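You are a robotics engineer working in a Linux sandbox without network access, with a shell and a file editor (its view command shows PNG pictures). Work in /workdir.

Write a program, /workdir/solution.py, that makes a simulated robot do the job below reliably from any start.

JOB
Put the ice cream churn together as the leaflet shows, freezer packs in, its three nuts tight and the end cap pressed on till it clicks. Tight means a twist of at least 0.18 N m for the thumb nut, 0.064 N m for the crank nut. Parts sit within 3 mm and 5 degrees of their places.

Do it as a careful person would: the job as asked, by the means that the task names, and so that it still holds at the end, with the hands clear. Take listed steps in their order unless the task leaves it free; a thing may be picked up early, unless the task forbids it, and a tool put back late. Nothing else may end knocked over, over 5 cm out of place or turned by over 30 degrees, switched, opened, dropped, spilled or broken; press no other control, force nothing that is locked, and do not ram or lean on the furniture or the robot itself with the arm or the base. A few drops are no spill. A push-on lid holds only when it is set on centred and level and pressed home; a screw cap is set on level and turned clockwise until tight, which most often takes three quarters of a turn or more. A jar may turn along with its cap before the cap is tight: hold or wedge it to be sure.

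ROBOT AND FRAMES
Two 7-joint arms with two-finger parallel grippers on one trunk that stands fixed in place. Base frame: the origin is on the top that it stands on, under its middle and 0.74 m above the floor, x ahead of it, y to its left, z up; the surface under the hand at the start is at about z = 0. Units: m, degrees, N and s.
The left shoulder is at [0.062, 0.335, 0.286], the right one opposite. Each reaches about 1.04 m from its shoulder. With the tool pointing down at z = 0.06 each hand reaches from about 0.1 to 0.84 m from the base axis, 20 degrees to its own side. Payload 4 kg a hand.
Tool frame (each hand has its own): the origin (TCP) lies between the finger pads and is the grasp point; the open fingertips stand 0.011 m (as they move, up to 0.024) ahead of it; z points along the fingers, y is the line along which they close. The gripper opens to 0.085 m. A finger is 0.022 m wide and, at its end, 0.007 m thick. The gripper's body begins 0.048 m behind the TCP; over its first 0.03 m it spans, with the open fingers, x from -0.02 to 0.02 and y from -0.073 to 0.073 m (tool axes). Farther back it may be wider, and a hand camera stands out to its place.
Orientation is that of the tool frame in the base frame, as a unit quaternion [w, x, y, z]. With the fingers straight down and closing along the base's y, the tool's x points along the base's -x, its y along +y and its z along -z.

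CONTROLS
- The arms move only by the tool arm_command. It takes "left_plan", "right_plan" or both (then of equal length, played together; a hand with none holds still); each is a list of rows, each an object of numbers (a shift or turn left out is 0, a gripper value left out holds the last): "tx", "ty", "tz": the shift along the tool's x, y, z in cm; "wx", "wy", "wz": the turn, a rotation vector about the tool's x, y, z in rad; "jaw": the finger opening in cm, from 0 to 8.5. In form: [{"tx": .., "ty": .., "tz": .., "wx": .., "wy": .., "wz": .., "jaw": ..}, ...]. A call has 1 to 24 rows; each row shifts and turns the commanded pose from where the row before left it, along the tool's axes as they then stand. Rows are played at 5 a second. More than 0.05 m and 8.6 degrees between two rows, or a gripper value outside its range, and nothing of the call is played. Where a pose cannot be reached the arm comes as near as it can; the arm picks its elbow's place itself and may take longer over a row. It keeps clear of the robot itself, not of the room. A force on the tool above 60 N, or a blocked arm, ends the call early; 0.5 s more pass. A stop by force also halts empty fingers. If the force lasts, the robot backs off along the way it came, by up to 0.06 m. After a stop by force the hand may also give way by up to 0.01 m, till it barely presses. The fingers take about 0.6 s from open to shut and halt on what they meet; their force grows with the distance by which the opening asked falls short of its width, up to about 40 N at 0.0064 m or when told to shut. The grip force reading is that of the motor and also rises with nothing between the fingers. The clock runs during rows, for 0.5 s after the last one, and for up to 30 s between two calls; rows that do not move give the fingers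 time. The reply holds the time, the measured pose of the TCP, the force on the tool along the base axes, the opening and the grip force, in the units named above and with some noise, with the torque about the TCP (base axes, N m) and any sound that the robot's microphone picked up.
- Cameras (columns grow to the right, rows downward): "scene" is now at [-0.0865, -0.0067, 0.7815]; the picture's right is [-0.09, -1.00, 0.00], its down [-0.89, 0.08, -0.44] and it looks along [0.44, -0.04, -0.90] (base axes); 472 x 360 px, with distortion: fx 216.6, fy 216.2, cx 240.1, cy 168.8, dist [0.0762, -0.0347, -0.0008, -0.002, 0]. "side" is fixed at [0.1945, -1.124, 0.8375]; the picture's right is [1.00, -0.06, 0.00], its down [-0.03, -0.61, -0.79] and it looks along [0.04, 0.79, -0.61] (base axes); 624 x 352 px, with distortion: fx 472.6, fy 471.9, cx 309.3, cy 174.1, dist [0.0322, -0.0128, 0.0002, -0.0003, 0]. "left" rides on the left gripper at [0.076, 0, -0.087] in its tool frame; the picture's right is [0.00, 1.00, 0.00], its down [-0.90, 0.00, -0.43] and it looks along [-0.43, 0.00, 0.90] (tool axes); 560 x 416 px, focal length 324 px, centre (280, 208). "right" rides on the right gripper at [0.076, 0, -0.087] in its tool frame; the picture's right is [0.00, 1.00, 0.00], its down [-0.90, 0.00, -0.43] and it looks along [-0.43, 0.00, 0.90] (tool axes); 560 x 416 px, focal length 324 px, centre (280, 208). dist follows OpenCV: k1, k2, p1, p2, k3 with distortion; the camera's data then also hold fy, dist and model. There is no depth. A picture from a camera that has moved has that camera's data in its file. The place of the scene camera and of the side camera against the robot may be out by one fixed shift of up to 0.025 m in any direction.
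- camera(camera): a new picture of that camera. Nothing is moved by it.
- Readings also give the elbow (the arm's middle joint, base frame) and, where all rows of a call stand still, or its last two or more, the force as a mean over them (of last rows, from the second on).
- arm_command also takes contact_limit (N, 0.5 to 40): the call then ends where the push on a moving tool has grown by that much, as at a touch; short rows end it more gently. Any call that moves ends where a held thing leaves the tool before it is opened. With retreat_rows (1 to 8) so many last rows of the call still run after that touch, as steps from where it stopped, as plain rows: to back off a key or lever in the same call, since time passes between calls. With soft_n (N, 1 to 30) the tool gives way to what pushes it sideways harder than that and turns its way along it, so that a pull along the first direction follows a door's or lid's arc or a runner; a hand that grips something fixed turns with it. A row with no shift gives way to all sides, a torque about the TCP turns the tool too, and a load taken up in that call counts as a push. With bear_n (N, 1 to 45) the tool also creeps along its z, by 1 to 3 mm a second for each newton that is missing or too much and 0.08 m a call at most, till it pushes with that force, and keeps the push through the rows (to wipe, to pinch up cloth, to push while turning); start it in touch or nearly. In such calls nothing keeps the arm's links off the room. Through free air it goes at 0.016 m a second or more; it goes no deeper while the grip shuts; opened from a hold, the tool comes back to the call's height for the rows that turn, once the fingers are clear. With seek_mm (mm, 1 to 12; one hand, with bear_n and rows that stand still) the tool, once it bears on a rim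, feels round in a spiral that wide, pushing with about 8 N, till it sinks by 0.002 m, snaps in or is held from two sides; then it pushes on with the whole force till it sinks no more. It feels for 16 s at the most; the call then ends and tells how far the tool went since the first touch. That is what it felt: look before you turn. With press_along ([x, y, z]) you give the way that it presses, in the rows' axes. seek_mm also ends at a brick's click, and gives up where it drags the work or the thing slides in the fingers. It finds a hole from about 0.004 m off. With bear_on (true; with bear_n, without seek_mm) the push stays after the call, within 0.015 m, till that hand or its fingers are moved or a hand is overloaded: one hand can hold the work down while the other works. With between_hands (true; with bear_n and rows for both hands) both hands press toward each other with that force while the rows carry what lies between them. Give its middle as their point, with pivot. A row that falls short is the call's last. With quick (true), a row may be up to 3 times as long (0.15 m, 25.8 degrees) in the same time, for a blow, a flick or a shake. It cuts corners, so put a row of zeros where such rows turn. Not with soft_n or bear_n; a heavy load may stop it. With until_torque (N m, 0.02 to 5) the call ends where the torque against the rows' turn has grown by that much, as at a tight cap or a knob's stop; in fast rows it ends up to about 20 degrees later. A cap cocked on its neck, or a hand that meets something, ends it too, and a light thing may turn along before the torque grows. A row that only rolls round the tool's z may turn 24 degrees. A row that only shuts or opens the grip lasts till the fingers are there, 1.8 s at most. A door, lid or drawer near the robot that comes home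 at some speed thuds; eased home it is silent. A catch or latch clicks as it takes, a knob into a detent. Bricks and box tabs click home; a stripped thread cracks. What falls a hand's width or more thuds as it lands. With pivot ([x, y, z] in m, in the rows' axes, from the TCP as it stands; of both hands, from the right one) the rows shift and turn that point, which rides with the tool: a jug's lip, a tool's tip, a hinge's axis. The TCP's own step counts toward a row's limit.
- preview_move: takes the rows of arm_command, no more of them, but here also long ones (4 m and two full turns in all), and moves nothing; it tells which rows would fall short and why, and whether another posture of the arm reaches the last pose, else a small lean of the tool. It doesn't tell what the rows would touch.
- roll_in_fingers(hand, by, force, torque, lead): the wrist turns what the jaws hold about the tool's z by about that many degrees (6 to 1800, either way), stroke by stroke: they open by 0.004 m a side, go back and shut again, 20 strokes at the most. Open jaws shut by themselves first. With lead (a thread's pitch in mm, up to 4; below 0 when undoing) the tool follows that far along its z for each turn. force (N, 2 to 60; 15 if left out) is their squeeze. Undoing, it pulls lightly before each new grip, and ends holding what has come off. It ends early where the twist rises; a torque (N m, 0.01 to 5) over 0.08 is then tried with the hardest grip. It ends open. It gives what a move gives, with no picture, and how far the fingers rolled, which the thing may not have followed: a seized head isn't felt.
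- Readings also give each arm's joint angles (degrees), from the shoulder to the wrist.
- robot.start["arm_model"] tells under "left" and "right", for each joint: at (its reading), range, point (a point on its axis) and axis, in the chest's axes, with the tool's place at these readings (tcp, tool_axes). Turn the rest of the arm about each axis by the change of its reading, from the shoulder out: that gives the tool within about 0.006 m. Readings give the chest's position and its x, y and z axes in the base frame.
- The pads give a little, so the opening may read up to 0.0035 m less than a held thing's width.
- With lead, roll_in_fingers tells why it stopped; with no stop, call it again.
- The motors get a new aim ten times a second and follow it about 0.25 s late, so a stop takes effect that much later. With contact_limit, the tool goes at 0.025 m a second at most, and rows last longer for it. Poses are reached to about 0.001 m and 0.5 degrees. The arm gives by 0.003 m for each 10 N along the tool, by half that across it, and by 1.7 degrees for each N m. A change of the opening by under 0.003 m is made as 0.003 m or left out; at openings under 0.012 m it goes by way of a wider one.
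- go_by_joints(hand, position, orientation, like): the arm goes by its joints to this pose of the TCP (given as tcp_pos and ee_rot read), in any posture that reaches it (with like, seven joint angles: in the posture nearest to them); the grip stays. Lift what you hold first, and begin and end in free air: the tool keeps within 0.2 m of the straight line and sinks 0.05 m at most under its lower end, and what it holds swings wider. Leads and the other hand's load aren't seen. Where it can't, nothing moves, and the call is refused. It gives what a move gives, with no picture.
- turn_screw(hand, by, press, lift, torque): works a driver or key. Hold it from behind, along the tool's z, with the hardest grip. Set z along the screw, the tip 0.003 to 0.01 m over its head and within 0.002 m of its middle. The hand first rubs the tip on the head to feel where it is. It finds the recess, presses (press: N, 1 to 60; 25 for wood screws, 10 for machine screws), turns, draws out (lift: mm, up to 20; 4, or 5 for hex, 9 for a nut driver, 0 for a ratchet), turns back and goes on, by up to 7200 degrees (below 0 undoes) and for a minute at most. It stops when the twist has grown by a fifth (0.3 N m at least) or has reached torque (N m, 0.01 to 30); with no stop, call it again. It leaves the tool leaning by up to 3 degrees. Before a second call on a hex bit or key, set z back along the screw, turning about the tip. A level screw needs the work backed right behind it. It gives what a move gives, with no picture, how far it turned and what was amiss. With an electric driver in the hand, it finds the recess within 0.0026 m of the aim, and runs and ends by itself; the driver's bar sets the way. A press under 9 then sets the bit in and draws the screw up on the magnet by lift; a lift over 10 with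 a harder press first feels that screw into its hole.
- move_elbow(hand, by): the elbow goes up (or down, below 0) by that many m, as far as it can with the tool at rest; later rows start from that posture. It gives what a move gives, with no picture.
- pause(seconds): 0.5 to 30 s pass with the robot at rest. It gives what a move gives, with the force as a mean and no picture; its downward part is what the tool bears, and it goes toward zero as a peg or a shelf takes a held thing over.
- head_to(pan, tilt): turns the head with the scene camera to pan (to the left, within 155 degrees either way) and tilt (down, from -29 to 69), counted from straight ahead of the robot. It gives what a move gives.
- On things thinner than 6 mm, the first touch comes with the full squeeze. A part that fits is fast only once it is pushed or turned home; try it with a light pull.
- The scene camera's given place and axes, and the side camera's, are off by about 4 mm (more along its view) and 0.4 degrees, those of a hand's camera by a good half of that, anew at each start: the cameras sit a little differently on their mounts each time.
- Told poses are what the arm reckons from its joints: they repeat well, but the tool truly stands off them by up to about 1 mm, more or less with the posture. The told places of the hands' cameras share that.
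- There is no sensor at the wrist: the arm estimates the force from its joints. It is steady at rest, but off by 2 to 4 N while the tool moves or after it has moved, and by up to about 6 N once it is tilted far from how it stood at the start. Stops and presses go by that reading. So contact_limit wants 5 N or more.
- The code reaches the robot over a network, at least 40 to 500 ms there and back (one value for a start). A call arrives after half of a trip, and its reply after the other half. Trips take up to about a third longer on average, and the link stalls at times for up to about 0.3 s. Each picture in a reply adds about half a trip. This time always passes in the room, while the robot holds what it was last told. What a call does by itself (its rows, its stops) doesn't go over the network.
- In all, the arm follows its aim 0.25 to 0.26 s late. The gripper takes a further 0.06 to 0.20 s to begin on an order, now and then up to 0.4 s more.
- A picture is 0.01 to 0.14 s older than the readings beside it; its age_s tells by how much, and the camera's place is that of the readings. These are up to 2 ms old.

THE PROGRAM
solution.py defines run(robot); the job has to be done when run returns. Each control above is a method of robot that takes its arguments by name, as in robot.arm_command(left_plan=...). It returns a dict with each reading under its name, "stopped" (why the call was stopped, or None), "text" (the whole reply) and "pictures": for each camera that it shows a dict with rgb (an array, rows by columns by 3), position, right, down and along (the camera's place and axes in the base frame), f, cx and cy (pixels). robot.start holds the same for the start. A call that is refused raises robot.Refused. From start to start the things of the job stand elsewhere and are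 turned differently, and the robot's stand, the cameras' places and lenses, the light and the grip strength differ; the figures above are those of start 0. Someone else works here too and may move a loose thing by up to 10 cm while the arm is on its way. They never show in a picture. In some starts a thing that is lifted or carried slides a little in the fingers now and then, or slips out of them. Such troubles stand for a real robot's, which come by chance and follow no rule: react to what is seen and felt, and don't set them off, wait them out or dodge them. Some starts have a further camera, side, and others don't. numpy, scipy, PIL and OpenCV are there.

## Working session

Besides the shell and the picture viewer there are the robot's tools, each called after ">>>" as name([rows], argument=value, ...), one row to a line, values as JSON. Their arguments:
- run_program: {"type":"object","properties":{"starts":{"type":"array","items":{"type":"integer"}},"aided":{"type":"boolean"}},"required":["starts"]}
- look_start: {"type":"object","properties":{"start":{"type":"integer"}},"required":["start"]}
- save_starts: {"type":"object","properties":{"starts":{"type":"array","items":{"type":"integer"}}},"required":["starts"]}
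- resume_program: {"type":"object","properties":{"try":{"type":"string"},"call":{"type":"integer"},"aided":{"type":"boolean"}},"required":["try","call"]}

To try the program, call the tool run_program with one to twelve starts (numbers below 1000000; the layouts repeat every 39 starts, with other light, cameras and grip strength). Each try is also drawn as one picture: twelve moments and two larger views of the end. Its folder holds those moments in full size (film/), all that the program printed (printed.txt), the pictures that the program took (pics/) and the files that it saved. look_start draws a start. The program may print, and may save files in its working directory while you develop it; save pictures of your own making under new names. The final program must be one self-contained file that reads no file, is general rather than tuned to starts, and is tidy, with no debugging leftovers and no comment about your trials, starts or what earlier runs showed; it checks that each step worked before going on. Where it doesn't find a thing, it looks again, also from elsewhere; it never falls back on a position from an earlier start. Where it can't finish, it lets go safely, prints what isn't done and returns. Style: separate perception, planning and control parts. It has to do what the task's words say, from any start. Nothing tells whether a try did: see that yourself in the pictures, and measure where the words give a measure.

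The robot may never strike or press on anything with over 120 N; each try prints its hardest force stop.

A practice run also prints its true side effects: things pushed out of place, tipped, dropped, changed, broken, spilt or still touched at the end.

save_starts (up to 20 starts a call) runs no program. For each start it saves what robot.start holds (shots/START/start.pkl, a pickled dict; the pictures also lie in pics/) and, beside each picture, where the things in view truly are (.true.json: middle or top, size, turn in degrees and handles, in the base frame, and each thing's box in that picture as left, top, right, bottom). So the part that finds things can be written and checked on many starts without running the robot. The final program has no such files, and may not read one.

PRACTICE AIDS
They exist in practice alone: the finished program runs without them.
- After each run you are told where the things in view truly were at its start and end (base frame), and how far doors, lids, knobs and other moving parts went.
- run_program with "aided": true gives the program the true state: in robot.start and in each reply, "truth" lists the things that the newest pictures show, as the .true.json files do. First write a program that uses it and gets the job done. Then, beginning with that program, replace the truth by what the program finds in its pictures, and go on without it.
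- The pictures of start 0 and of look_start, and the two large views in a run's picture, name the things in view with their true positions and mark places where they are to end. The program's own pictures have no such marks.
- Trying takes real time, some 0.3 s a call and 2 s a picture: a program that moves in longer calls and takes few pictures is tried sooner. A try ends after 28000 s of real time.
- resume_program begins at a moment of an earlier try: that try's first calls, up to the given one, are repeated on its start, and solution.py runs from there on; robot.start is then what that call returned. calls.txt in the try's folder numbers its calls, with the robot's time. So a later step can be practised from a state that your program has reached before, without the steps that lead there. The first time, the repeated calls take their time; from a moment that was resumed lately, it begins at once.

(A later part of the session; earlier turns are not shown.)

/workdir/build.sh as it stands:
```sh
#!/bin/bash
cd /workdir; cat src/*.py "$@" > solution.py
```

```bash
cd /workdir; for r in runs/043_*; do echo "-- $r"; grep "^== step\|TRUE\|TROUBLE\|Error" $r/log.txt | sed 's/ call.*//' | cut -c1-130; grep "  # " $r/log.txt | grep -v "changed by as much\|torque asked\|heard" | cut -c1-300; done
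```

```text
-- runs/043_start336
== step 1 can
== step 2 shaft
  TRUE believed 33.5 68 dasher107:34
== step 3 paddle
  TRUE believed 34.5 72 dasher107:34
  TRUE believed 34.5 74 dasher107:34
  TRUE believed 34.5 82 dasher107:34 paddle236:34
  TRUE believed 35.1 90 dasher107:35 paddle49:35
== step 4 paddle
  TRUE believed 35.4 94 dasher107:35 paddle49:35
  TRUE believed 35.4 101 dasher107:35 paddle236:35 paddle49:35
  TRUE believed 37.7 109 dasher107:38 paddle77:37 paddle49:37
== step 5 paddle
  TRUE believed 37.0 113 dasher107:38 paddle77:37 paddle49:37
  TRUE believed 37.0 115 dasher107:38 paddle77:37 paddle49:37
  TRUE believed 37.0 123 dasher107:38 paddle235:37 paddle77:37 paddle49:37
  TRUE believed 39.4 131 dasher107:39 paddle105:39 paddle77:37 paddle49:37
== step 6 lid
  TRUE believed 39.4 135 dasher107:39 paddle105:39 paddle77:37 paddle49:37
  TRUE believed 39.4 142 dasher107:39 paddle105:39 paddle77:37 paddle49:37
  TRUE believed 39.4 152 dasher107:40 paddle105:40 paddle77:37 paddle49:38
== step 7 freezer pack
  TRUE believed 40.3 156 dasher107:40 paddle105:40 paddle77:37 paddle49:38
  TRUE believed 40.3 163 dasher107:40 paddle105:40 paddle77:37 paddle49:38
  TRUE believed 40.2 172 dasher107:40 paddle105:40 paddle77:37 paddle49:38
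== step 8 freezer pack
  TRUE believed 38.6 174 dasher107:40 paddle105:40 paddle77:37 paddle49:38
  TRUE believed 38.6 181 dasher107:40 paddle105:40 paddle77:37 paddle49:38
  TRUE believed 40.2 190 dasher107:40 paddle105:40 paddle77:37 paddle49:38
== step 9 freezer pack
  TRUE believed 40.3 192 dasher107:40 paddle105:40 paddle77:37 paddle49:38
  TRUE believed 40.3 200 dasher107:40 paddle105:40 paddle77:37 paddle49:38
  TRUE believed 40.4 209 dasher107:40 paddle105:40 paddle77:37 paddle49:38
== step 10 freezer pack
  TRUE believed 40.6 213 dasher107:40 paddle105:40 paddle77:37 paddle49:38
  TRUE believed 40.6 221 dasher107:40 paddle105:40 paddle77:37 paddle49:38
  TRUE believed 40.6 230 dasher107:40 paddle105:40 paddle77:37 paddle49:38
== step 11 bridge
  TRUE believed 39.7 234 dasher107:40 paddle105:40 paddle77:37 paddle49:38
  TRUE believed 39.7 241 dasher107:40 paddle105:40 paddle77:37 paddle49:38
  TRUE believed 40.4 249 dasher107:40 paddle105:40 paddle77:37 paddle49:38
== step 12 thumb nut
  TRUE believed 40.6 253 dasher107:40 paddle105:40 paddle77:37 paddle49:38
  TRUE believed 40.6 260 dasher107:40 paddle105:40 paddle77:37 paddle49:38
  TRUE believed 40.7 266 dasher107:40 paddle105:40 paddle77:38 paddle49:38
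  TRUE believed 40.7 273 dasher107:40 paddle105:40 paddle77:38 paddle49:38
  TRUE believed 40.8 276 dasher107:40 paddle105:40 paddle77:38 paddle49:38
  TRUE believed 40.8 279 dasher107:40 paddle105:40 paddle77:38 paddle49:38
  TRUE believed 41.0 282 dasher107:40 paddle105:40 paddle77:38 paddle49:38
  TRUE believed 40.8 286 dasher107:40 paddle105:40 paddle77:38 paddle49:38
== step 13 thumb nut
  TRUE believed 41.0 289 dasher107:40 paddle105:40 paddle77:38 paddle49:38
  TRUE believed 41.0 296 dasher107:40 paddle105:40 paddle77:38 paddle49:38
  TRUE believed 40.8 302 dasher107:40 paddle105:40 paddle77:38 paddle49:38
  TRUE believed 40.8 309 dasher107:40 paddle105:40 paddle77:38 paddle49:38
  TRUE believed 41.1 312 dasher107:40 paddle105:40 paddle77:38 paddle49:38
  TRUE believed 41.2 315 dasher107:40 paddle105:40 paddle77:38 paddle49:38
  TRUE believed 41.4 318 dasher107:41 paddle105:41 paddle77:39 paddle49:39
  TRUE believed 41.8 322 dasher107:41 paddle105:41 paddle77:39 paddle49:39
== step 14 bushing
  TRUE believed 42.2 324 dasher107:41 paddle105:41 paddle77:39 paddle49:39
  TRUE believed 42.2 326 dasher107:41 paddle105:41 paddle77:39 paddle49:39
  TROUBLE 333 v65 the left arm refused a move: it found no way there; nothing moved
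  TRUE believed 42.2 339 dasher107:41 paddle105:41 paddle77:39 paddle49:39
  TRUE believed 42.2 347 dasher107:41 paddle105:41 paddle77:39 paddle49:39
  TRUE believed 42.2 354 dasher107:41 paddle105:41 paddle77:39 paddle49:39
  TRUE believed 41.2 362 dasher107:41 paddle105:41 paddle77:39 paddle49:39
== step 15 crank
  TRUE believed 41.1 366 dasher107:41 paddle105:41 paddle77:39 paddle49:39
  TRUE believed 41.1 368 dasher107:41 paddle105:41 paddle77:39 paddle49:39
  TRUE believed 41.1 376 dasher107:41 paddle105:41 paddle77:39 paddle49:39 crank259:41
  TRUE believed 41.0 384 dasher107:41 paddle105:41 paddle77:39 paddle49:39 crank198:41
== step 16 crank grip
  TRUE believed 42.2 388 dasher107:41 paddle105:41 paddle77:39 paddle49:39 crank198:41
  TRUE believed 42.2 390 dasher107:41 paddle105:41 paddle77:39 paddle49:39 crank198:41
  TRUE believed 42.2 398 dasher107:41 paddle105:41 paddle77:39 paddle49:39 crank198:41
  TRUE believed 40.9 406 dasher107:41 paddle105:41 paddle77:39 paddle49:39 crank198:41
== step 17 crank nut
  TRUE believed 42.2 410 dasher107:41 paddle105:41 paddle77:39 paddle49:39 crank198:41
  TRUE believed 42.2 412 dasher107:41 paddle105:41 paddle77:39 paddle49:39 crank198:41
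  TRUE believed 42.2 419 dasher107:41 paddle105:41 paddle77:39 paddle49:39 crank198:41
  TRUE believed 40.9 425 dasher107:41 paddle105:41 paddle77:39 paddle49:39 crank198:42
  TRUE believed 40.9 440 dasher107:40 paddle105:41 paddle77:39 paddle49:39 crank198:40
  TRUE believed 41.0 443 dasher107:40 paddle105:40 paddle77:39 paddle49:39 crank198:40
  TRUE believed 41.1 446 dasher107:40 paddle105:40 paddle77:38 paddle49:38 crank198:40
  TRUE believed 41.1 449 dasher107:38 paddle105:43 paddle77:43 paddle49:43 crank198:40
  TRUE believed 41.1 455 dasher107:38 paddle105:42 paddle77:43 paddle49:43 crank198:39
== step 18 end cap
  TRUE believed 41.2 458 dasher107:38 paddle105:42 paddle77:43 paddle49:43 crank198:39
  TRUE believed 41.2 460 dasher107:38 paddle105:42 paddle77:43 paddle49:43 crank198:39
  TRUE believed 41.2 468 dasher107:38 paddle105:42 paddle77:43 paddle49:43 crank198:39
  TRUE believed 41.0 479 dasher107:42 paddle105:46 paddle77:45 paddle49:44 crank198:42
  TRUE believed 41.0 486 dasher107:43 paddle105:40 paddle77:40 paddle49:41 crank198:43
  TRUE turn 0 497 dasher107:43 paddle77:40 paddle49:41 crank198:43
  TRUE turn 8 499 dasher107:50 paddle77:47 paddle49:47 crank198:51
  TRUE turn 16 501 dasher107:58 paddle77:57 paddle49:57 crank198:59
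  TRUE turn 9 503 dasher108:52 paddle77:51 paddle49:51 crank198:52
  # 320 roll l {'by': 60, 'force': 15, 'torque': 0.29700000000000004, 'lead': 1.0} F [1.6 -0.2 -0.6]  fingers rolled: 60.0|strokes: 1
  # 500 arm_ r {'contact_limit': 7} F [-0.7 -1.2 0.5]  the right forearm leant on something, up to 13 N
-- runs/043_start343
== step 1 can
== step 2 shaft
  TRUE believed 14.6 65 dasher107:15
== step 3 paddle
  TRUE believed 16.0 71 dasher107:15
  TRUE believed 16.0 78 dasher107:15 paddle236:16
  TRUE believed 15.2 86 dasher107:15 paddle49:15
== step 4 paddle
  TRUE believed 15.4 90 dasher107:15 paddle49:15
  TRUE believed 15.4 97 dasher107:15 paddle236:15 paddle49:15
  TRUE believed 12.9 105 dasher107:12 paddle77:12 paddle49:13
== step 5 paddle
  TRUE believed 12.6 111 dasher107:12 paddle77:12 paddle49:13
  TRUE believed 12.6 113 dasher107:12 paddle77:12 paddle49:13
  TRUE believed 12.6 121 dasher107:12 paddle237:13 paddle77:12 paddle49:13
  TRUE believed 12.8 129 dasher107:13 paddle105:10 paddle77:11 paddle49:13
== step 6 lid
  TRUE believed 13.9 136 dasher107:13 paddle105:10 paddle77:11 paddle49:13
  TROUBLE 141 v29 the lid slipped out of the fingers
  TRUE believed 13.9 146 dasher107:13 paddle105:10 paddle77:11 paddle49:13
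  TRUE believed 13.9 150 dasher107:13 paddle105:10 paddle77:11 paddle49:13
== step 6 lid
  TRUE believed 13.9 155 dasher107:13 paddle105:10 paddle77:11 paddle49:13
  TRUE believed 13.9 162 dasher107:13 paddle105:10 paddle77:11 paddle49:13
  TRUE believed 13.4 172 dasher107:13 paddle105:10 paddle77:11 paddle49:13
== step 7 freezer pack
  TRUE believed 13.0 176 dasher107:13 paddle105:10 paddle77:11 paddle49:13
  TRUE believed 13.0 184 dasher107:13 paddle105:10 paddle77:11 paddle49:13
  TRUE believed 12.9 193 dasher107:13 paddle105:10 paddle77:11 paddle49:13
== step 8 freezer pack
  TRUE believed 12.2 195 dasher107:13 paddle105:10 paddle77:11 paddle49:13
  TRUE believed 12.2 203 dasher107:13 paddle105:10 paddle77:11 paddle49:13
  TRUE believed 12.4 212 dasher107:13 paddle105:10 paddle77:11 paddle49:13
== step 9 freezer pack
  TRUE believed 12.6 216 dasher107:13 paddle105:10 paddle77:11 paddle49:13
  TRUE believed 12.6 224 dasher107:13 paddle105:10 paddle77:11 paddle49:13
  TRUE believed 12.3 233 dasher107:13 paddle105:10 paddle77:11 paddle49:13
== step 10 freezer pack
  TRUE believed 12.3 238 dasher107:13 paddle105:10 paddle77:11 paddle49:13
  TRUE believed 12.3 240 dasher107:13 paddle105:10 paddle77:11 paddle49:13
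  TRUE believed 12.3 249 dasher107:13 paddle105:10 paddle77:11 paddle49:13
  TRUE believed 12.3 256 dasher107:13 paddle105:10 paddle77:11 paddle49:13
  TRUE believed 12.3 258 dasher107:13 paddle105:10 paddle77:11 paddle49:13
  TRUE believed 12.3 270 dasher107:13 paddle105:10 paddle77:11 paddle49:13
  TRUE believed 12.3 279 dasher107:13 paddle105:10 paddle77:11 paddle49:13
  TROUBLE 284 v50 the freezer pack slipped out of the fingers
  TRUE believed 12.3 288 dasher107:13 paddle105:10 paddle77:11 paddle49:13
  TRUE believed 12.3 290 dasher107:13 paddle105:10 paddle77:11 paddle49:13
  TRUE believed 12.3 292 dasher107:13 paddle105:10 paddle77:11 paddle49:13
  TRUE believed 12.3 294 dasher107:13 paddle105:10 paddle77:11 paddle49:13
== step 10 freezer pack
  TRUE believed 12.3 296 dasher107:13 paddle105:10 paddle77:11 paddle49:13
  TRUE believed 12.3 298 dasher107:13 paddle105:10 paddle77:11 paddle49:13
  TRUE believed 12.3 306 dasher107:13 paddle105:10 paddle77:11 paddle49:13
  TRUE believed 12.3 312 dasher107:13 paddle105:10 paddle77:11 paddle49:13
  TRUE believed 12.3 321 dasher107:13 paddle105:10 paddle77:11 paddle49:13
  TRUE believed 12.3 330 dasher107:13 paddle105:10 paddle77:11 paddle49:13
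  TRUE believed 12.3 338 dasher107:13 paddle105:10 paddle77:11 paddle49:13
  TRUE believed 12.0 347 dasher107:13 paddle105:10 paddle77:11 paddle49:13
== step 11 bridge
  TRUE believed 12.8 353 dasher107:13 paddle105:10 paddle77:11 paddle49:13
  TRUE believed 12.8 355 dasher107:13 paddle105:10 paddle77:11 paddle49:13
  TRUE believed 12.8 363 dasher107:13 paddle105:10 paddle77:11 paddle49:13
  TRUE believed 13.1 371 dasher107:13 paddle105:10 paddle77:11 paddle49:13
== step 12 thumb nut
  TRUE believed 13.0 374 dasher107:13 paddle105:10 paddle77:11 paddle49:13
  TROUBLE 380 v67 the thumb nut slipped out of the fingers
  TRUE believed 13.0 384 dasher107:13 paddle105:10 paddle77:11 paddle49:13
  TRUE believed 13.0 386 dasher107:13 paddle105:10 paddle77:11 paddle49:13
  TRUE believed 13.0 388 dasher107:13 paddle105:10 paddle77:11 paddle49:13
  TRUE believed 13.0 390 dasher107:13 paddle105:10 paddle77:11 paddle49:13
== step 12 thumb nut
  TRUE believed 13.0 393 dasher107:13 paddle105:10 paddle77:11 paddle49:13
  TROUBLE 398 v72 the thumb nut slipped out of the fingers
  TRUE believed 13.0 402 dasher107:13 paddle105:10 paddle77:11 paddle49:13
  TRUE believed 13.0 404 dasher107:13 paddle105:10 paddle77:11 paddle49:13
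  TRUE believed 13.0 406 dasher107:13 paddle105:10 paddle77:11 paddle49:13
  TRUE believed 13.0 408 dasher107:13 paddle105:10 paddle77:11 paddle49:13
== step 12 thumb nut
  TRUE believed 13.0 411 dasher107:13 paddle105:10 paddle77:11 paddle49:13
  TRUE believed 13.0 418 dasher107:13 paddle105:10 paddle77:11 paddle49:13
  TRUE believed 13.5 425 dasher107:13 paddle105:10 paddle77:11 paddle49:13
  TRUE believed 14.1 430 dasher107:13 paddle105:10 paddle77:11 paddle49:13
  TRUE believed 14.1 437 dasher107:13 paddle105:10 paddle77:11 paddle49:13
  TRUE believed 14.0 440 dasher107:13 paddle105:10 paddle77:11 paddle49:13
  TRUE believed 14.0 443 dasher107:13 paddle105:10 paddle77:11 paddle49:13
  TRUE believed 13.6 446 dasher107:12 paddle105:10 paddle77:11 paddle49:13
  TRUE believed 13.4 450 dasher107:12 paddle105:10 paddle77:11 paddle49:13
== step 13 thumb nut
  TROUBLE 454 v85 the right arm finds no way
== step 13 thumb nut
  TRUE believed 12.8 457 dasher107:12 paddle105:10 paddle77:11 paddle49:13
  TRUE believed 12.8 464 dasher107:12 paddle105:10 paddle77:11 paddle49:13
  TRUE believed 12.8 474 dasher107:12 paddle105:10 paddle77:11 paddle49:13
  TRUE believed 12.8 481 dasher107:12 paddle105:10 paddle77:11 paddle49:13
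  TRUE believed 13.6 487 dasher107:12 paddle105:10 paddle77:11 paddle49:13
  TRUE believed 13.6 494 dasher107:12 paddle105:10 paddle77:11 paddle49:13
  TRUE believed 13.5 497 dasher107:12 paddle105:10 paddle77:11 paddle49:13
  TRUE believed 13.5 500 dasher107:13 paddle105:10 paddle77:11 paddle49:13
  TRUE believed 13.8 503 dasher107:12 paddle105:10 paddle77:11 paddle49:13
  TRUE believed 13.3 507 dasher107:12 paddle105:10 paddle77:11 paddle49:13
== step 14 bushing
  TRUE believed 10.2 511 dasher107:12 paddle105:10 paddle77:11 paddle49:13
  TRUE believed 10.2 518 dasher107:12 paddle105:10 paddle77:11 paddle49:13
  TRUE believed 13.3 526 dasher107:12 paddle105:10 paddle77:11 paddle49:13
== step 15 crank
  TRUE believed 14.5 530 dasher107:12 paddle105:10 paddle77:11 paddle49:13
  TRUE believed 14.5 532 dasher107:12 paddle105:10 paddle77:11 paddle49:13
  TRUE believed 14.5 540 dasher107:12 paddle105:10 paddle77:11 paddle49:13 crank258:14
  TRUE believed 14.6 548 dasher107:14 paddle105:11 paddle77:12 paddle49:14 crank198:14
== step 16 crank grip
  TRUE believed 9.4 552 dasher107:14 paddle105:11 paddle77:12 paddle49:14 crank198:14
  TRUE believed 9.4 559 dasher107:14 paddle105:11 paddle77:12 paddle49:14 crank198:14
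  TRUE believed 9.2 567 dasher107:15 paddle105:12 paddle77:13 paddle49:15 crank198:15
== step 17 crank nut
  TRUE believed 7.9 575 dasher107:15 paddle105:12 paddle77:13 paddle49:15 crank198:15
  TRUE believed 7.9 584 dasher107:15 paddle105:12 paddle77:13 paddle49:15 crank198:15
  TRUE believed 7.9 590 dasher107:15 paddle105:12 paddle77:13 paddle49:15 crank198:15
  TRUE believed 7.9 597 dasher107:15 paddle105:12 paddle77:13 paddle49:15 crank198:15
  TRUE believed 9.8 603 dasher107:14 paddle105:12 paddle77:12 paddle49:15 crank198:14
  TRUE believed 9.8 617 dasher107:13 paddle105:12 paddle77:12 paddle49:14 crank198:13
  TRUE believed 9.8 620 dasher107:14 paddle105:12 paddle77:12 paddle49:14 crank198:14
  TRUE believed 9.6 623 dasher107:13 paddle105:11 paddle77:11 paddle49:13 crank198:13
  TRUE believed 9.7 626 dasher107:13 paddle105:10 paddle77:11 paddle49:13 crank198:14
  TRUE believed 10.0 632 dasher107:13 paddle105:9 paddle77:10 paddle49:12 crank198:14
== step 18 end cap
  TRUE believed 9.9 636 dasher107:13 paddle105:9 paddle77:10 paddle49:12 crank198:14
  TRUE believed 9.9 643 dasher107:13 paddle105:9 paddle77:10 paddle49:12 crank198:14
  TRUE believed 9.9 649 dasher107:13 paddle105:9 paddle77:10 paddle49:12 crank198:14
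  TRUE believed 9.9 656 dasher107:13 paddle105:9 paddle77:10 paddle49:12 crank198:14
  TRUE believed 10.3 666 dasher107:15 paddle105:12 paddle77:12 paddle49:14 crank198:15
  TRUE turn 0 678 dasher107:16 paddle105:12 paddle77:13 paddle49:15 crank198:16
  TRUE turn 8 680 dasher107:24 paddle105:20 paddle77:21 paddle49:23 crank198:25
  TRUE turn 16 682 dasher107:33 paddle105:30 paddle77:30 paddle49:32 crank198:34
  TRUE turn 9 684 dasher107:26 paddle105:22 paddle77:22 paddle49:25 crank198:26
  # 141 arm_ r {} F [-4.1 0.2 0.0]  stopped in row 6 (right hand): the held thing left the tool; the commanded pose is now the measured one
  # 284 arm_ l {} F [-0.4 0.1 -0.2]  stopped in row 4 (left hand): the held thing left the tool; the commanded pose is now the measured one
  # 398 arm_ r {} F [-2.7 -0.7 2.2]  stopped in row 5 (right hand): the held thing left the tool; the commanded pose is now the measured one
  # 448 roll r {'by': 60, 'force': 15, 'torque': 0.29700000000000004, 'lead': 1.0} F [-1.2 0.0 0.1]  fingers rolled: 60.0|strokes: 1
  # 505 roll l {'by': 60, 'force': 15, 'torque': 0.29700000000000004, 'lead': 1.0} F [0.3 1.0 -0.2]  fingers rolled: 60.0|strokes: 3
```

```bash
cd /workdir; ./build.sh; cmp solution.py tmp/final_042.py && echo same-as-final; for r in 042 043; do awk '{c=substr($4,1,1); if(c=="c") printf "\n%s| ", $1; else printf "%.1f%s ", $2-p, (c=="a"?"":c); p=$2}' runs/${r}_start336/calls.txt | awk 'NF>5 || /r/' > /tmp/d$r.txt; done; paste -d'#' /tmp/d042.txt /tmp/d043.txt | awk -F'#' '{printf "%-72s %s\n",$1,$2}'; grep -h "leant\|struck\|knock" runs/0[34]*/log.txt | cut -c1-160 | head -20
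```

```text
same-as-final
33| 1.6 3.0 1.7 1.0 2.7 2.6g 1.6                                         33| 1.5 2.8 1.8 1.0 2.8 2.6g 1.4 
41| 0.9 5.5 1.4 1.0 1.5 1.0 1.4                                          41| 0.9 5.5 1.2 1.0 1.8 1.0 1.4 
56| 1.8 2.9 1.6 1.2 2.1 2.4g                                             53| 1.7 3.0 1.7 1.2 2.1 2.2g 
63| 0.9 5.0 1.3 1.2 2.1 1.0 1.4                                          60| 0.9 5.0 1.2 1.2 2.0 1.1 1.4 
77| 1.9 1.7 3.0 1.7 1.2 2.2 2.6g                                         74| 1.9 1.7 2.8 1.8 1.2 2.2 2.5g 
85| 1.5 1.3 1.4 4.8 1.4 1.1 1.4                                          82| 1.5 1.2 1.4 4.8 1.7 1.0 1.4 
97| 1.7 3.0 1.6 1.2 1.3 1.6                                              94| 1.7 3.0 1.8 1.2 2.6 3.4g 
106| 1.2 2.8 1.6 1.1 2.6 2.9g                                            101| 1.5 1.2 1.2 4.9 1.6 1.5 1.4 
113| 1.6 1.2 1.2 4.8 1.7 1.0 1.4                                         115| 1.9 1.7 2.8 1.6 1.1 2.6 3.3g 
127| 1.9 1.7 3.0 1.6 1.1 2.6 3.3g                                        123| 1.5 1.3 1.4 4.8 1.6 1.0 1.4 
135| 1.5 1.2 1.5 4.8 1.4 1.4 1.4                                         135| 2.0 2.9 1.8 1.2 2.1 3.5g 
147| 2.2 3.0 1.8 1.2 2.2 3.4g                                            142| 1.5 1.4 1.5 3.8 1.9 2.6 1.0 1.5 1.4 
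154| 1.6 1.4 1.4 3.8 2.1 2.6 1.3 1.0 1.4                                 156| 3.6 3.0 1.6 1.2 2.3 4.3g 
168| 2.9 3.0 1.6 1.2 2.9 5.2g 1.5                                        163| 0.9 5.4 0.8 1.5 1.6 2.1 1.6 1.4 
176| 0.9 5.4 1.1 1.2 1.6 2.0 1.0 1.4                                     174| 2.8 3.0 1.7 1.0 2.1 3.4g 
189| 2.5 3.0 1.6 1.2 2.7 1.9g 1.4                                        181| 0.9 5.4 0.9 1.2 1.6 2.2 1.5 1.5 
197| 0.9 5.5 0.8 1.2 1.6 2.1 1.0 1.5                                     192| 1.9 3.0 1.6 1.2 2.9 5.1g 1.4 
209| 2.4 3.0 1.6 1.2 1.8 2.6g                                            200| 0.9 5.4 1.0 1.4 1.8 2.1 1.0 1.4 
216| 0.9 5.5 1.0 1.4 1.6 2.1 1.5 1.5                                     213| 1.5 2.8 1.8 1.3 2.8 2.9g 1.7 
227| 2.0 3.0 1.8 1.2 2.1 2.2g                                            221| 0.9 5.5 0.8 1.4 1.6 2.1 1.0 1.4 
234| 0.9 5.4 0.8 1.4 1.7 2.1 1.0 1.4                                     234| 1.2 2.8 1.9 1.7 2.5 2.0g 
248| 1.2 3.1 1.8 1.5 2.5 2.0g                                            241| 1.0 1.6 1.4 2.8 1.8 1.5 1.4 
255| 0.9 1.6 1.2 2.9 2.0 1.0 1.5                                         253| 1.7 3.0 1.6 1.2 1.5 3.8g 
267| 2.6 3.0 1.9 1.0 1.5 4.5g                                            260| 1.1 1.8 1.4 1.1 1.4 
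274| 1.1 1.8 1.2 1.1 1.3                                                 266| 5.9 2.5 0.8 1.0 3.0 36.4r 
280| 6.0 2.5 0.8 1.0 3.0 35.7r                                           273| 1.9 45.3r 
287| 1.9 44.8r                                                           276| 1.9 45.0r 
290| 1.9 45.0r                                                           279| 1.9 39.9r 
293| 1.8 48.6r                                                           282| 2.0 13.4r 1.4 
296| 1.9 7.9r 1.4                                                        289| 2.0 3.0 1.6 1.4 1.6 4.7g 
302| 1.7 3.0 1.8 1.2 1.6 4.0g                                            296| 1.2 1.8 1.3 1.0 1.2 
309| 1.2 1.8 1.2 1.0 1.4                                                 302| 5.9 2.5 0.8 1.6 3.0 45.8r 
315| 5.9 2.7 0.8 1.4 3.1 37.2r                                           309| 2.0 45.0r 
322| 2.0 44.6r                                                           312| 1.9 45.6r 
325| 1.9 45.3r                                                           315| 2.0 40.3r 
328| 2.0 49.6r                                                           318| 1.9 7.8r 1.4 
331| 1.9 16.2r 1.5                                                       326| 1.9 3.5 2.9 1.6 1.7 1.9 0.2p 5.4 0.1p 2.9 1.4 
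340| 1.9 3.9 2.8 1.6 1.2 1.7 0.3p 5.4 0.1p 3.2                           338| 2.2 2.0 1.2 1.5 1.9 1.5 4.1g 
351| 2.2 2.0 1.0 1.4 2.1 1.4 4.1g                                        346| 2.4 3.0 1.6 1.7 1.7 3.8g 
359| 2.5 3.0 1.6 1.2 1.8 3.8g                                            353| 1.5 1.2 1.4 2.9 1.9 1.0 1.4 
366| 1.5 1.2 1.2 2.9 1.9 1.1 1.4                                         367| 1.5 1.1 3.1 1.6 1.2 1.5 8.9g 
380| 1.4 1.2 2.8 1.6 1.2 1.6 9.1g                                        375| 1.4 1.4 1.2 2.0 2.0 1.2 1.4 
388| 1.4 1.4 1.5 2.0 1.9 1.5 1.4                                         389| 1.9 2.9 2.8 1.6 1.3 1.5 2.6g 
402| 1.8 2.9 2.8 1.8 1.3 1.4 2.8g                                        397| 1.4 1.2 1.3 3.2 2.8 1.4 1.4 
410| 1.3 1.2 1.5 3.2 2.4 1.1 1.4                                         411| 2.1 2.8 1.6 1.2 2.7 3.1g 
422| 2.0 3.0 1.6 1.2 2.7 3.9g                                            418| 1.1 2.2 1.4 1.0 1.5 
429| 1.1 2.3 1.2 1.2 1.3                                                 424| 1.9 2.8g 2.9g 0.8 3.0 1.6 1.2 1.5 5.7 2.6 0.8 1.1 3.0 45.6r 
435| 1.9 2.9g 2.9g 0.8 3.0 1.8 1.2 1.0 5.7 2.5 0.8 1.0 3.1 35.8r         439| 2.3 45.7r 
450| 2.2 44.5r                                                           442| 2.3 45.4r 
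453| 2.2 44.6r                                                           445| 2.1 41.0r 
456| 2.1 40.3r                                                           448| 2.1 11.8r 1.0 1.7 1.4 
459| 2.2 11.8r 1.0 1.7 1.4                                               459| 1.9 2.3 3.2 1.6 1.2 1.8 3.5g 
468| 2.2 3.0 1.7 1.2 2.0 3.6g                                            467| 1.1 1.6 1.3 1.0 2.3 2.6 1.1 2.2 3.1 1.2 
475| 1.0 1.7 1.6 1.1 1.9 2.6 1.0 1.9 2.6 1.2                             478| 1.5 3.7 2.6 1.2 1.3 1.4 
486| 1.5 3.8 2.6 1.3 1.2 1.4                                             485| 1.6 4.4g 2.5 0.8 3.0 1.6 1.2 1.4 1.0 0.9 
                                                                         502| 1.1 1.6 1.5 4.2g 3.2g 3.6g 1.2g 
  # 500 arm_ r {'contact_limit': 7} F [-0.7 -1.2 0.5]  the right forearm leant on something, up to 13 N
```

```bash
cd /workdir/dev; grep -n camera ../runs/042_start336/calls.txt | awk '{print NR-1, $1}' | sed -n 18,28p | tr '\n' ';'; ls ../runs/042_start336/pics/*.png | xargs -n1 basename | head -32 | tr '\n' ' '; ls ../runs/042_start336/pics/*.png | wc -l; grep -c camera ../runs/042_start336/calls.txt
cat > v.py <<'E'
import sys,glob,cv2,numpy as np
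run='042_start336'
f=sorted(glob.glob(f'/workdir/runs/{run}/pics/*.png'))
calls=[int(l.split()[0]) for l in open(f'/workdir/runs/{run}/calls.txt') if 'camera' in l]
f=f[len(f)-len(calls):]
cv2.imwrite('/workdir/tmp/m.png',np.hstack([cv2.imread(f[calls.index(c)]) for c in (97,104,106)]))
E
python v.py
```

```text
17 63:63;18 71:71;19 75:75;20 77:77;21 85:85;22 93:93;23 97:97;24 104:104;25 106:106;26 113:113;27 121:121;000_left.png 000_right.png 000_scene.png 000_side.png 007_left.png 009_left.png 011_left.png 014_left.png 016_left.png 019_left.png 022_right.png 025_right.png 027_right.png 030_right.png 032_right.png 034_right.png 041_left.png 051_left.png 061_left.png 066_left.png 069_left.png 078_left.png 087_left.png 092_left.png 094_left.png 104_left.png 113_left.png 118_left.png 126_left.png 128_left.png 136_left.png 145_left.png 96
92xargs: basename: terminated by signal 13
```

View /workdir/tmp/m.png

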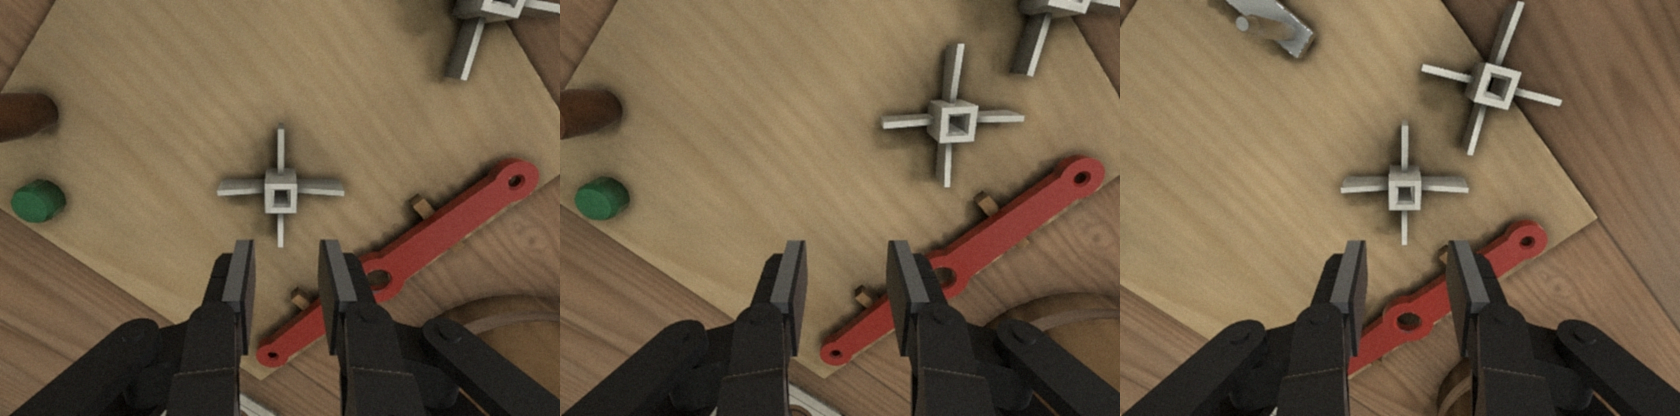

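```bash
cd /workdir/dev; cat > v.py <<'E'
import sys,glob,cv2,re,numpy as np
ims=[]
for s in range(336,348):
    run=f'042_start{s}'
    f=sorted(glob.glob(f'/workdir/runs/{run}/pics/*.png'),key=lambda p:int(p.split('/')[-1].split('_')[0]))
    im=cv2.imread(f[-1])[30:390,80:480].copy(); im=np.clip(im*(110/im.mean())**0.7,0,255).astype(np.uint8); cv2.putText(im,str(s),(4,18),0,0.6,(0,255,255),2); ims.append(im)
    p=''.join(l.split()[3][0] for l in open(f'/workdir/runs/{run}/calls.txt'))
    q=[m.start()+1 for m in re.finditer(r'[agp]*gc(?:[agp]{0,3}gc){2,}',p)]
    print(s,len(p),'searches at',q[1:],[p[a-1:a+12] for a in q[1:]],'rolls',p.count('r'))
cv2.imwrite('/workdir/tmp/m.png',np.vstack([np.hstack(ims[i:i+4]) for i in (0,4,8)]))
E
python v.py
```

```text
336 495 searches at [] [] rolls 15
337 496 searches at [] [] rolls 15
338 635 searches at [81, 379, 471] ['gcgcgcagacaaa', 'gcgcgcagcacaa', 'gcgcgcagcacaa'] rolls 15
339 501 searches at [] [] rolls 15
340 571 searches at [] [] rolls 16
341 553 searches at [] [] rolls 15
342 756 searches at [300, 475, 494] ['gcgcgcgcaaaaa', 'gcgcgcagcaaaa', 'gcgcgcagcgagg'] rolls 15
343 642 searches at [325, 476] ['gcgcgcagcaaaa', 'gcgcgcagcacaa'] rolls 15
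344 552 searches at [] [] rolls 15
345 483 searches at [] [] rolls 15
346 509 searches at [] [] rolls 15
347 478 searches at [] [] rolls 15
```

View /workdir/tmp/m.png

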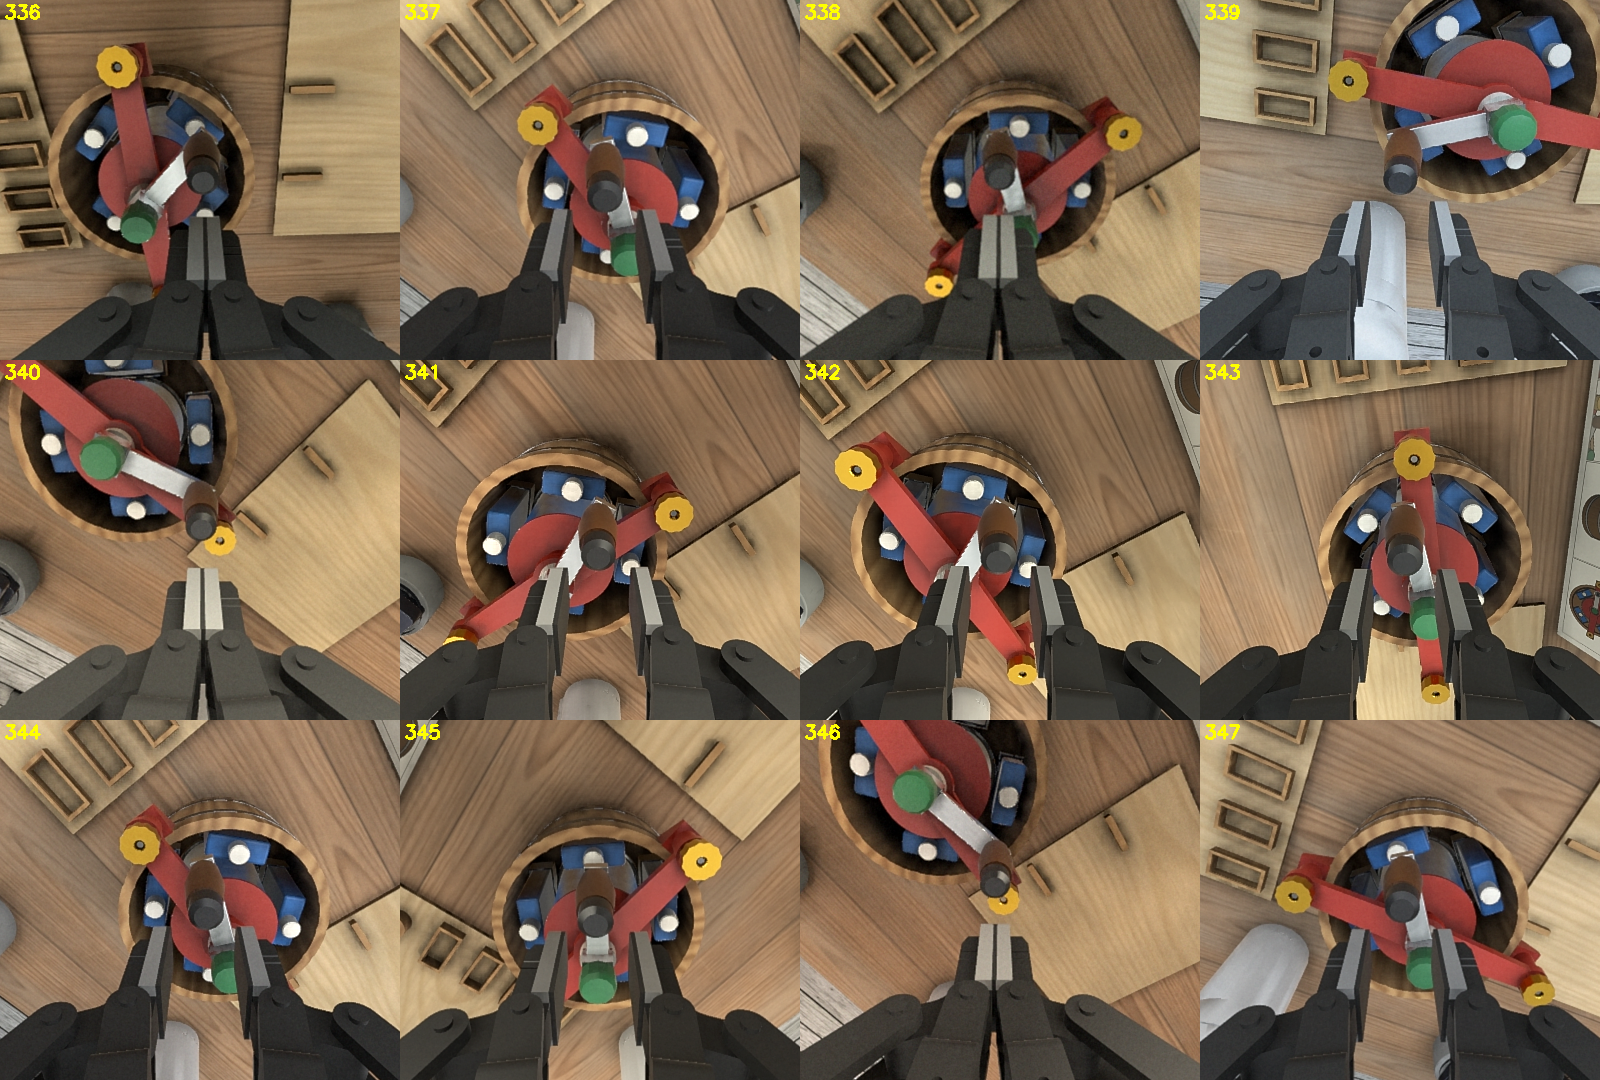

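```bash
cd /workdir/dev; cat > v.py <<'E'
import sys,glob,cv2,re,numpy as np
ims=[]
def load(s):
    run=f'/workdir/runs/042_start{s}'
    f=sorted(glob.glob(run+'/pics/*.png'),key=lambda p:int(p.split('/')[-1].split('_')[0]))
    p=''.join(l.split()[3][0] for l in open(run+'/calls.txt')); c=[i for i,x in enumerate(p) if x=='c']
    return p,dict(zip(c,f[len(f)-len(c):]))
def add(f,t):
    im=cv2.resize(cv2.imread(f),(400,297),interpolation=cv2.INTER_AREA); im=np.clip(im*(110/im.mean())**0.7,0,255).astype(np.uint8); cv2.putText(im,t,(4,18),0,0.55,(0,255,255),2); ims.append(im)
for s in (341,342):
    p,d=load(s); add(d[p.index('c',p.rindex('r'))],f'{s} nut')
for s in (336,346):
    p,d=load(s); lid=p.index('c'+'a'*9+'c'); k=[i for i in d if i<lid and p[i-8:i]=='c'+'a'*7][-1]; add(d[k],f'{s} third paddle')
for s,qs in ((338,(81,379,471)),(342,(300,475,494)),(343,(325,476))):
    p,d=load(s)
    for q in qs:
        b=max(i for i in d if i<q-1); print(s,q,p[b:q+1]); a=[i for i in d if i>=q]; add(d[b],f'{s} before {q}'); add(d[a[1]],f'{s} after {q}')
cv2.imwrite('/workdir/tmp/m.png',np.vstack([np.hstack(ims[i:i+4]) for i in range(0,20,4)]))
E
python v.py; cd ..; cmp solution.py runs/042_start347/solution.py && echo identical; sed -n 1,20p solution.py; grep -n "^ *#" solution.py | grep -v "=====" | cut -c1-120; grep -n -i "truth\|trial\b\|debug\|TODO" solution.py | head
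```

```text
338 81 cgc
338 379 cgc
338 471 cgc
342 300 cgc
342 475 cgc
342 494 cgc
343 325 cgc
343 476 cgc
identical
"""Assemble the ice cream churn of the leaflet with two arms and their hand cameras.

The file has five parts: geometry and shapes, perception (pictures to poses), planning (poses
to grasps, views and paths), control (moves of the arms) and the job itself.
Lengths are in metres and angles in degrees, except in part drawings, which are in millimetres.
"""
import itertools
from contextlib import contextmanager, nullcontext
from dataclasses import dataclass, replace
from functools import lru_cache, partial

import cv2
import numpy as np
from scipy.spatial import ConvexHull, cKDTree
from scipy.spatial.transform import Rotation

MM = 0.001
UP = np.array([0.0, 0.0, 1.0])


22:# Geometry: poses are 4 x 4 matrices
311:# The parts of the churn, each drawn upright on its origin, and the things around them
522:# Perception: fitting shapes to the edges in pictures
759:# Perception: finding things by colour, outline and edges
978:# How a part may stand that has fallen into the tub, but for a turn about the tub's axis (mm).
1337:# Planning: postures of the arms
1411:# Planning: room for a hand, its load and its arm
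1617:# Planning: where to grip a part and how to bring it to its place
2124:# Control: moves of one arm
2308:# Control: looking, travelling, gripping and putting down
2311:# Where a hand's camera stands for a survey: x, y toward the arm's own side, and the pitch.
2610:# The job
2613:# The leaflet's steps in their order.
2628:# How far the things that carry others can stand off their places: slide, lift, lean and spin.
2478:            with self.on_trial(arm, pick.tool):
2488:    def on_trial(self, arm, tool):
2515:            with self.on_trial(arm, pick.tool):
2546:        with self.on_trial(arm, goal @ inverse(arm.load.in_hand)):
2736:        with self.on_trial(arm, raised(tool, -seat.goals.rise)):
2851:                with self.on_trial(hold.arm, hold.tool):
```

View /workdir/tmp/m.png

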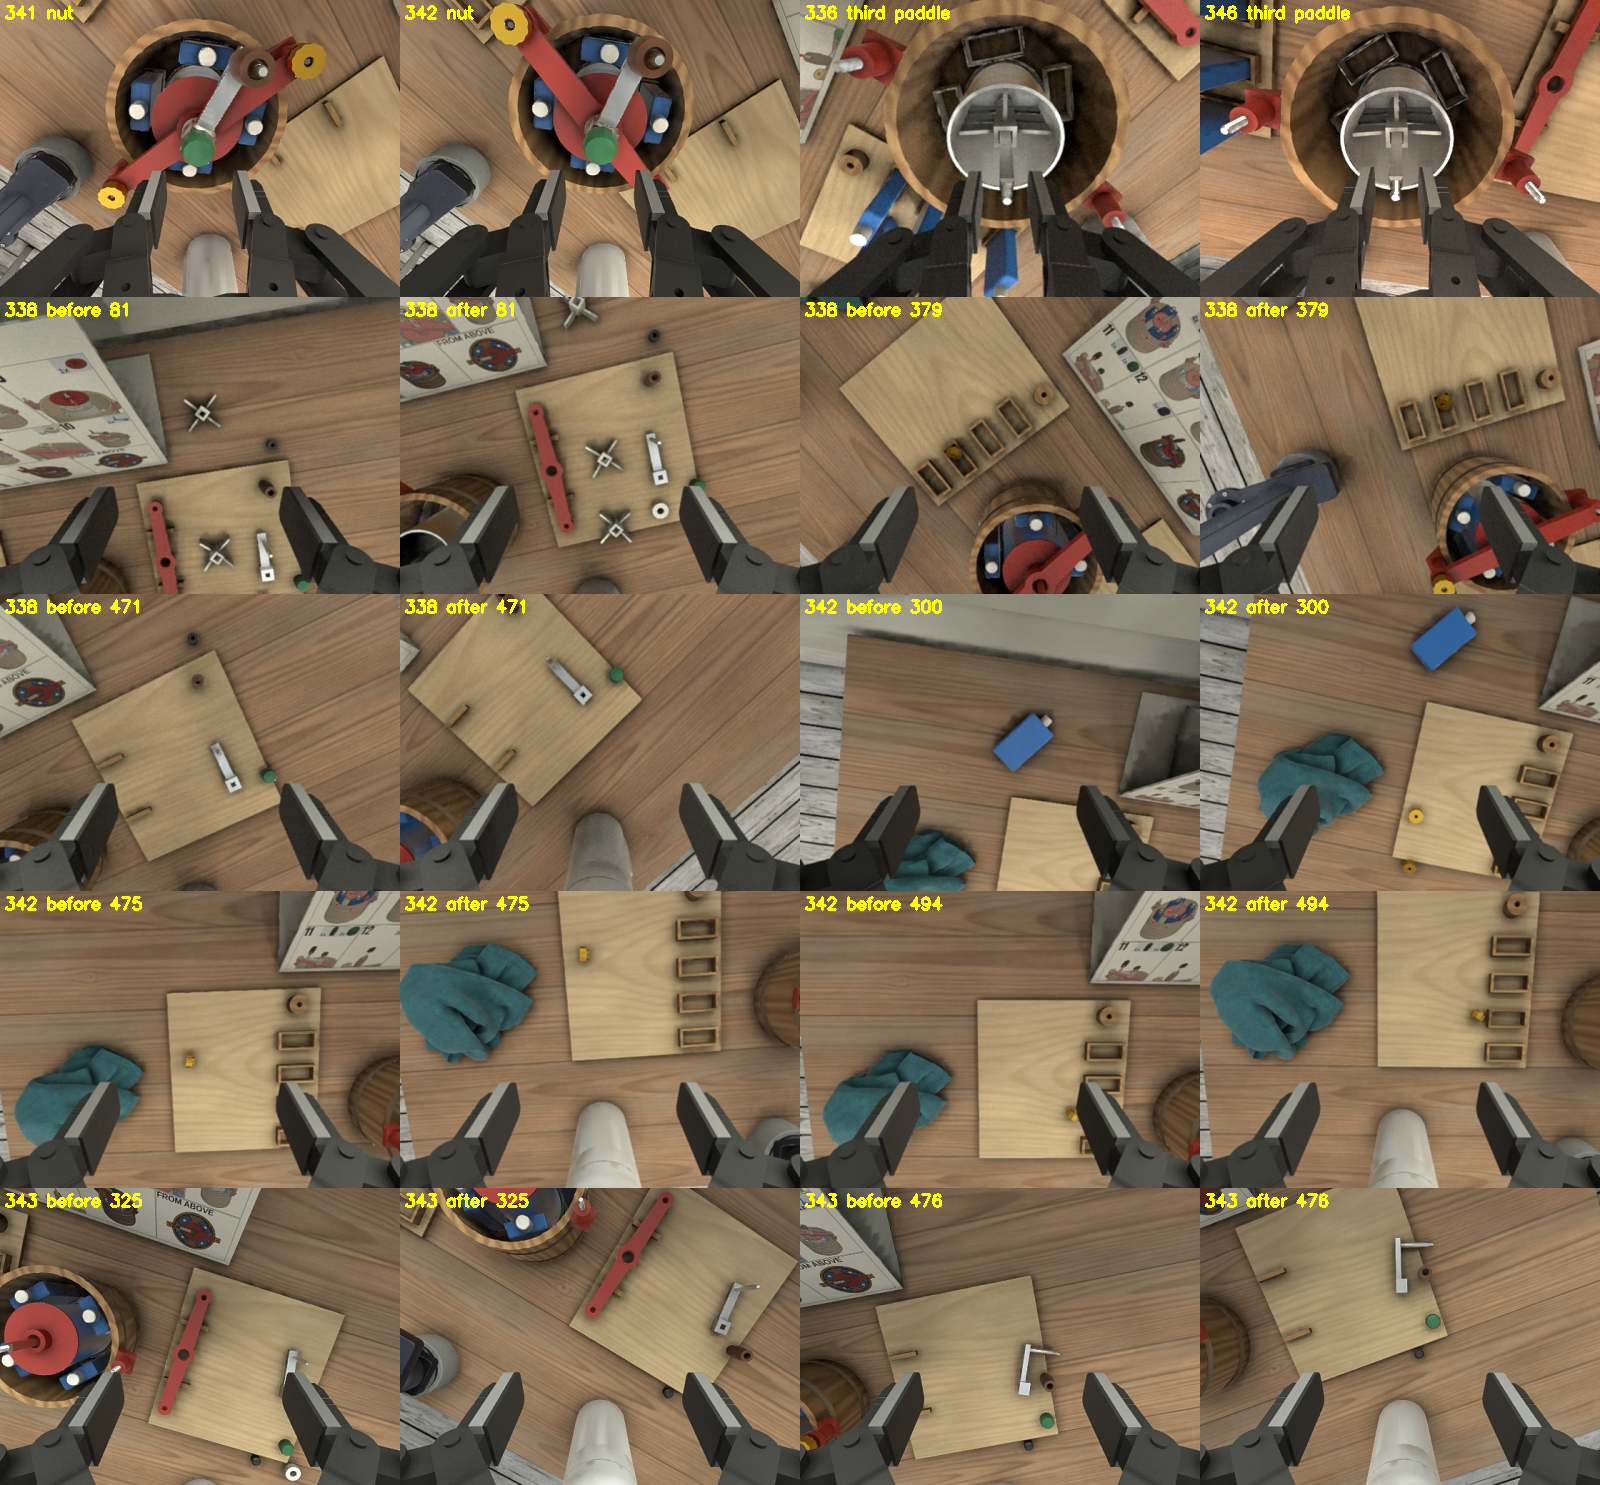

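```bash
cd /workdir && cmp solution.py runs/042_start347/solution.py && echo identical && python3 -c "import ast;ast.parse(open('solution.py').read());print('parses')" && wc -l solution.py && grep -nE "open\(|pickle|np\.load|imread|imwrite|truth" solution.py | head
```

```text
identical
parses
2995 solution.py
```

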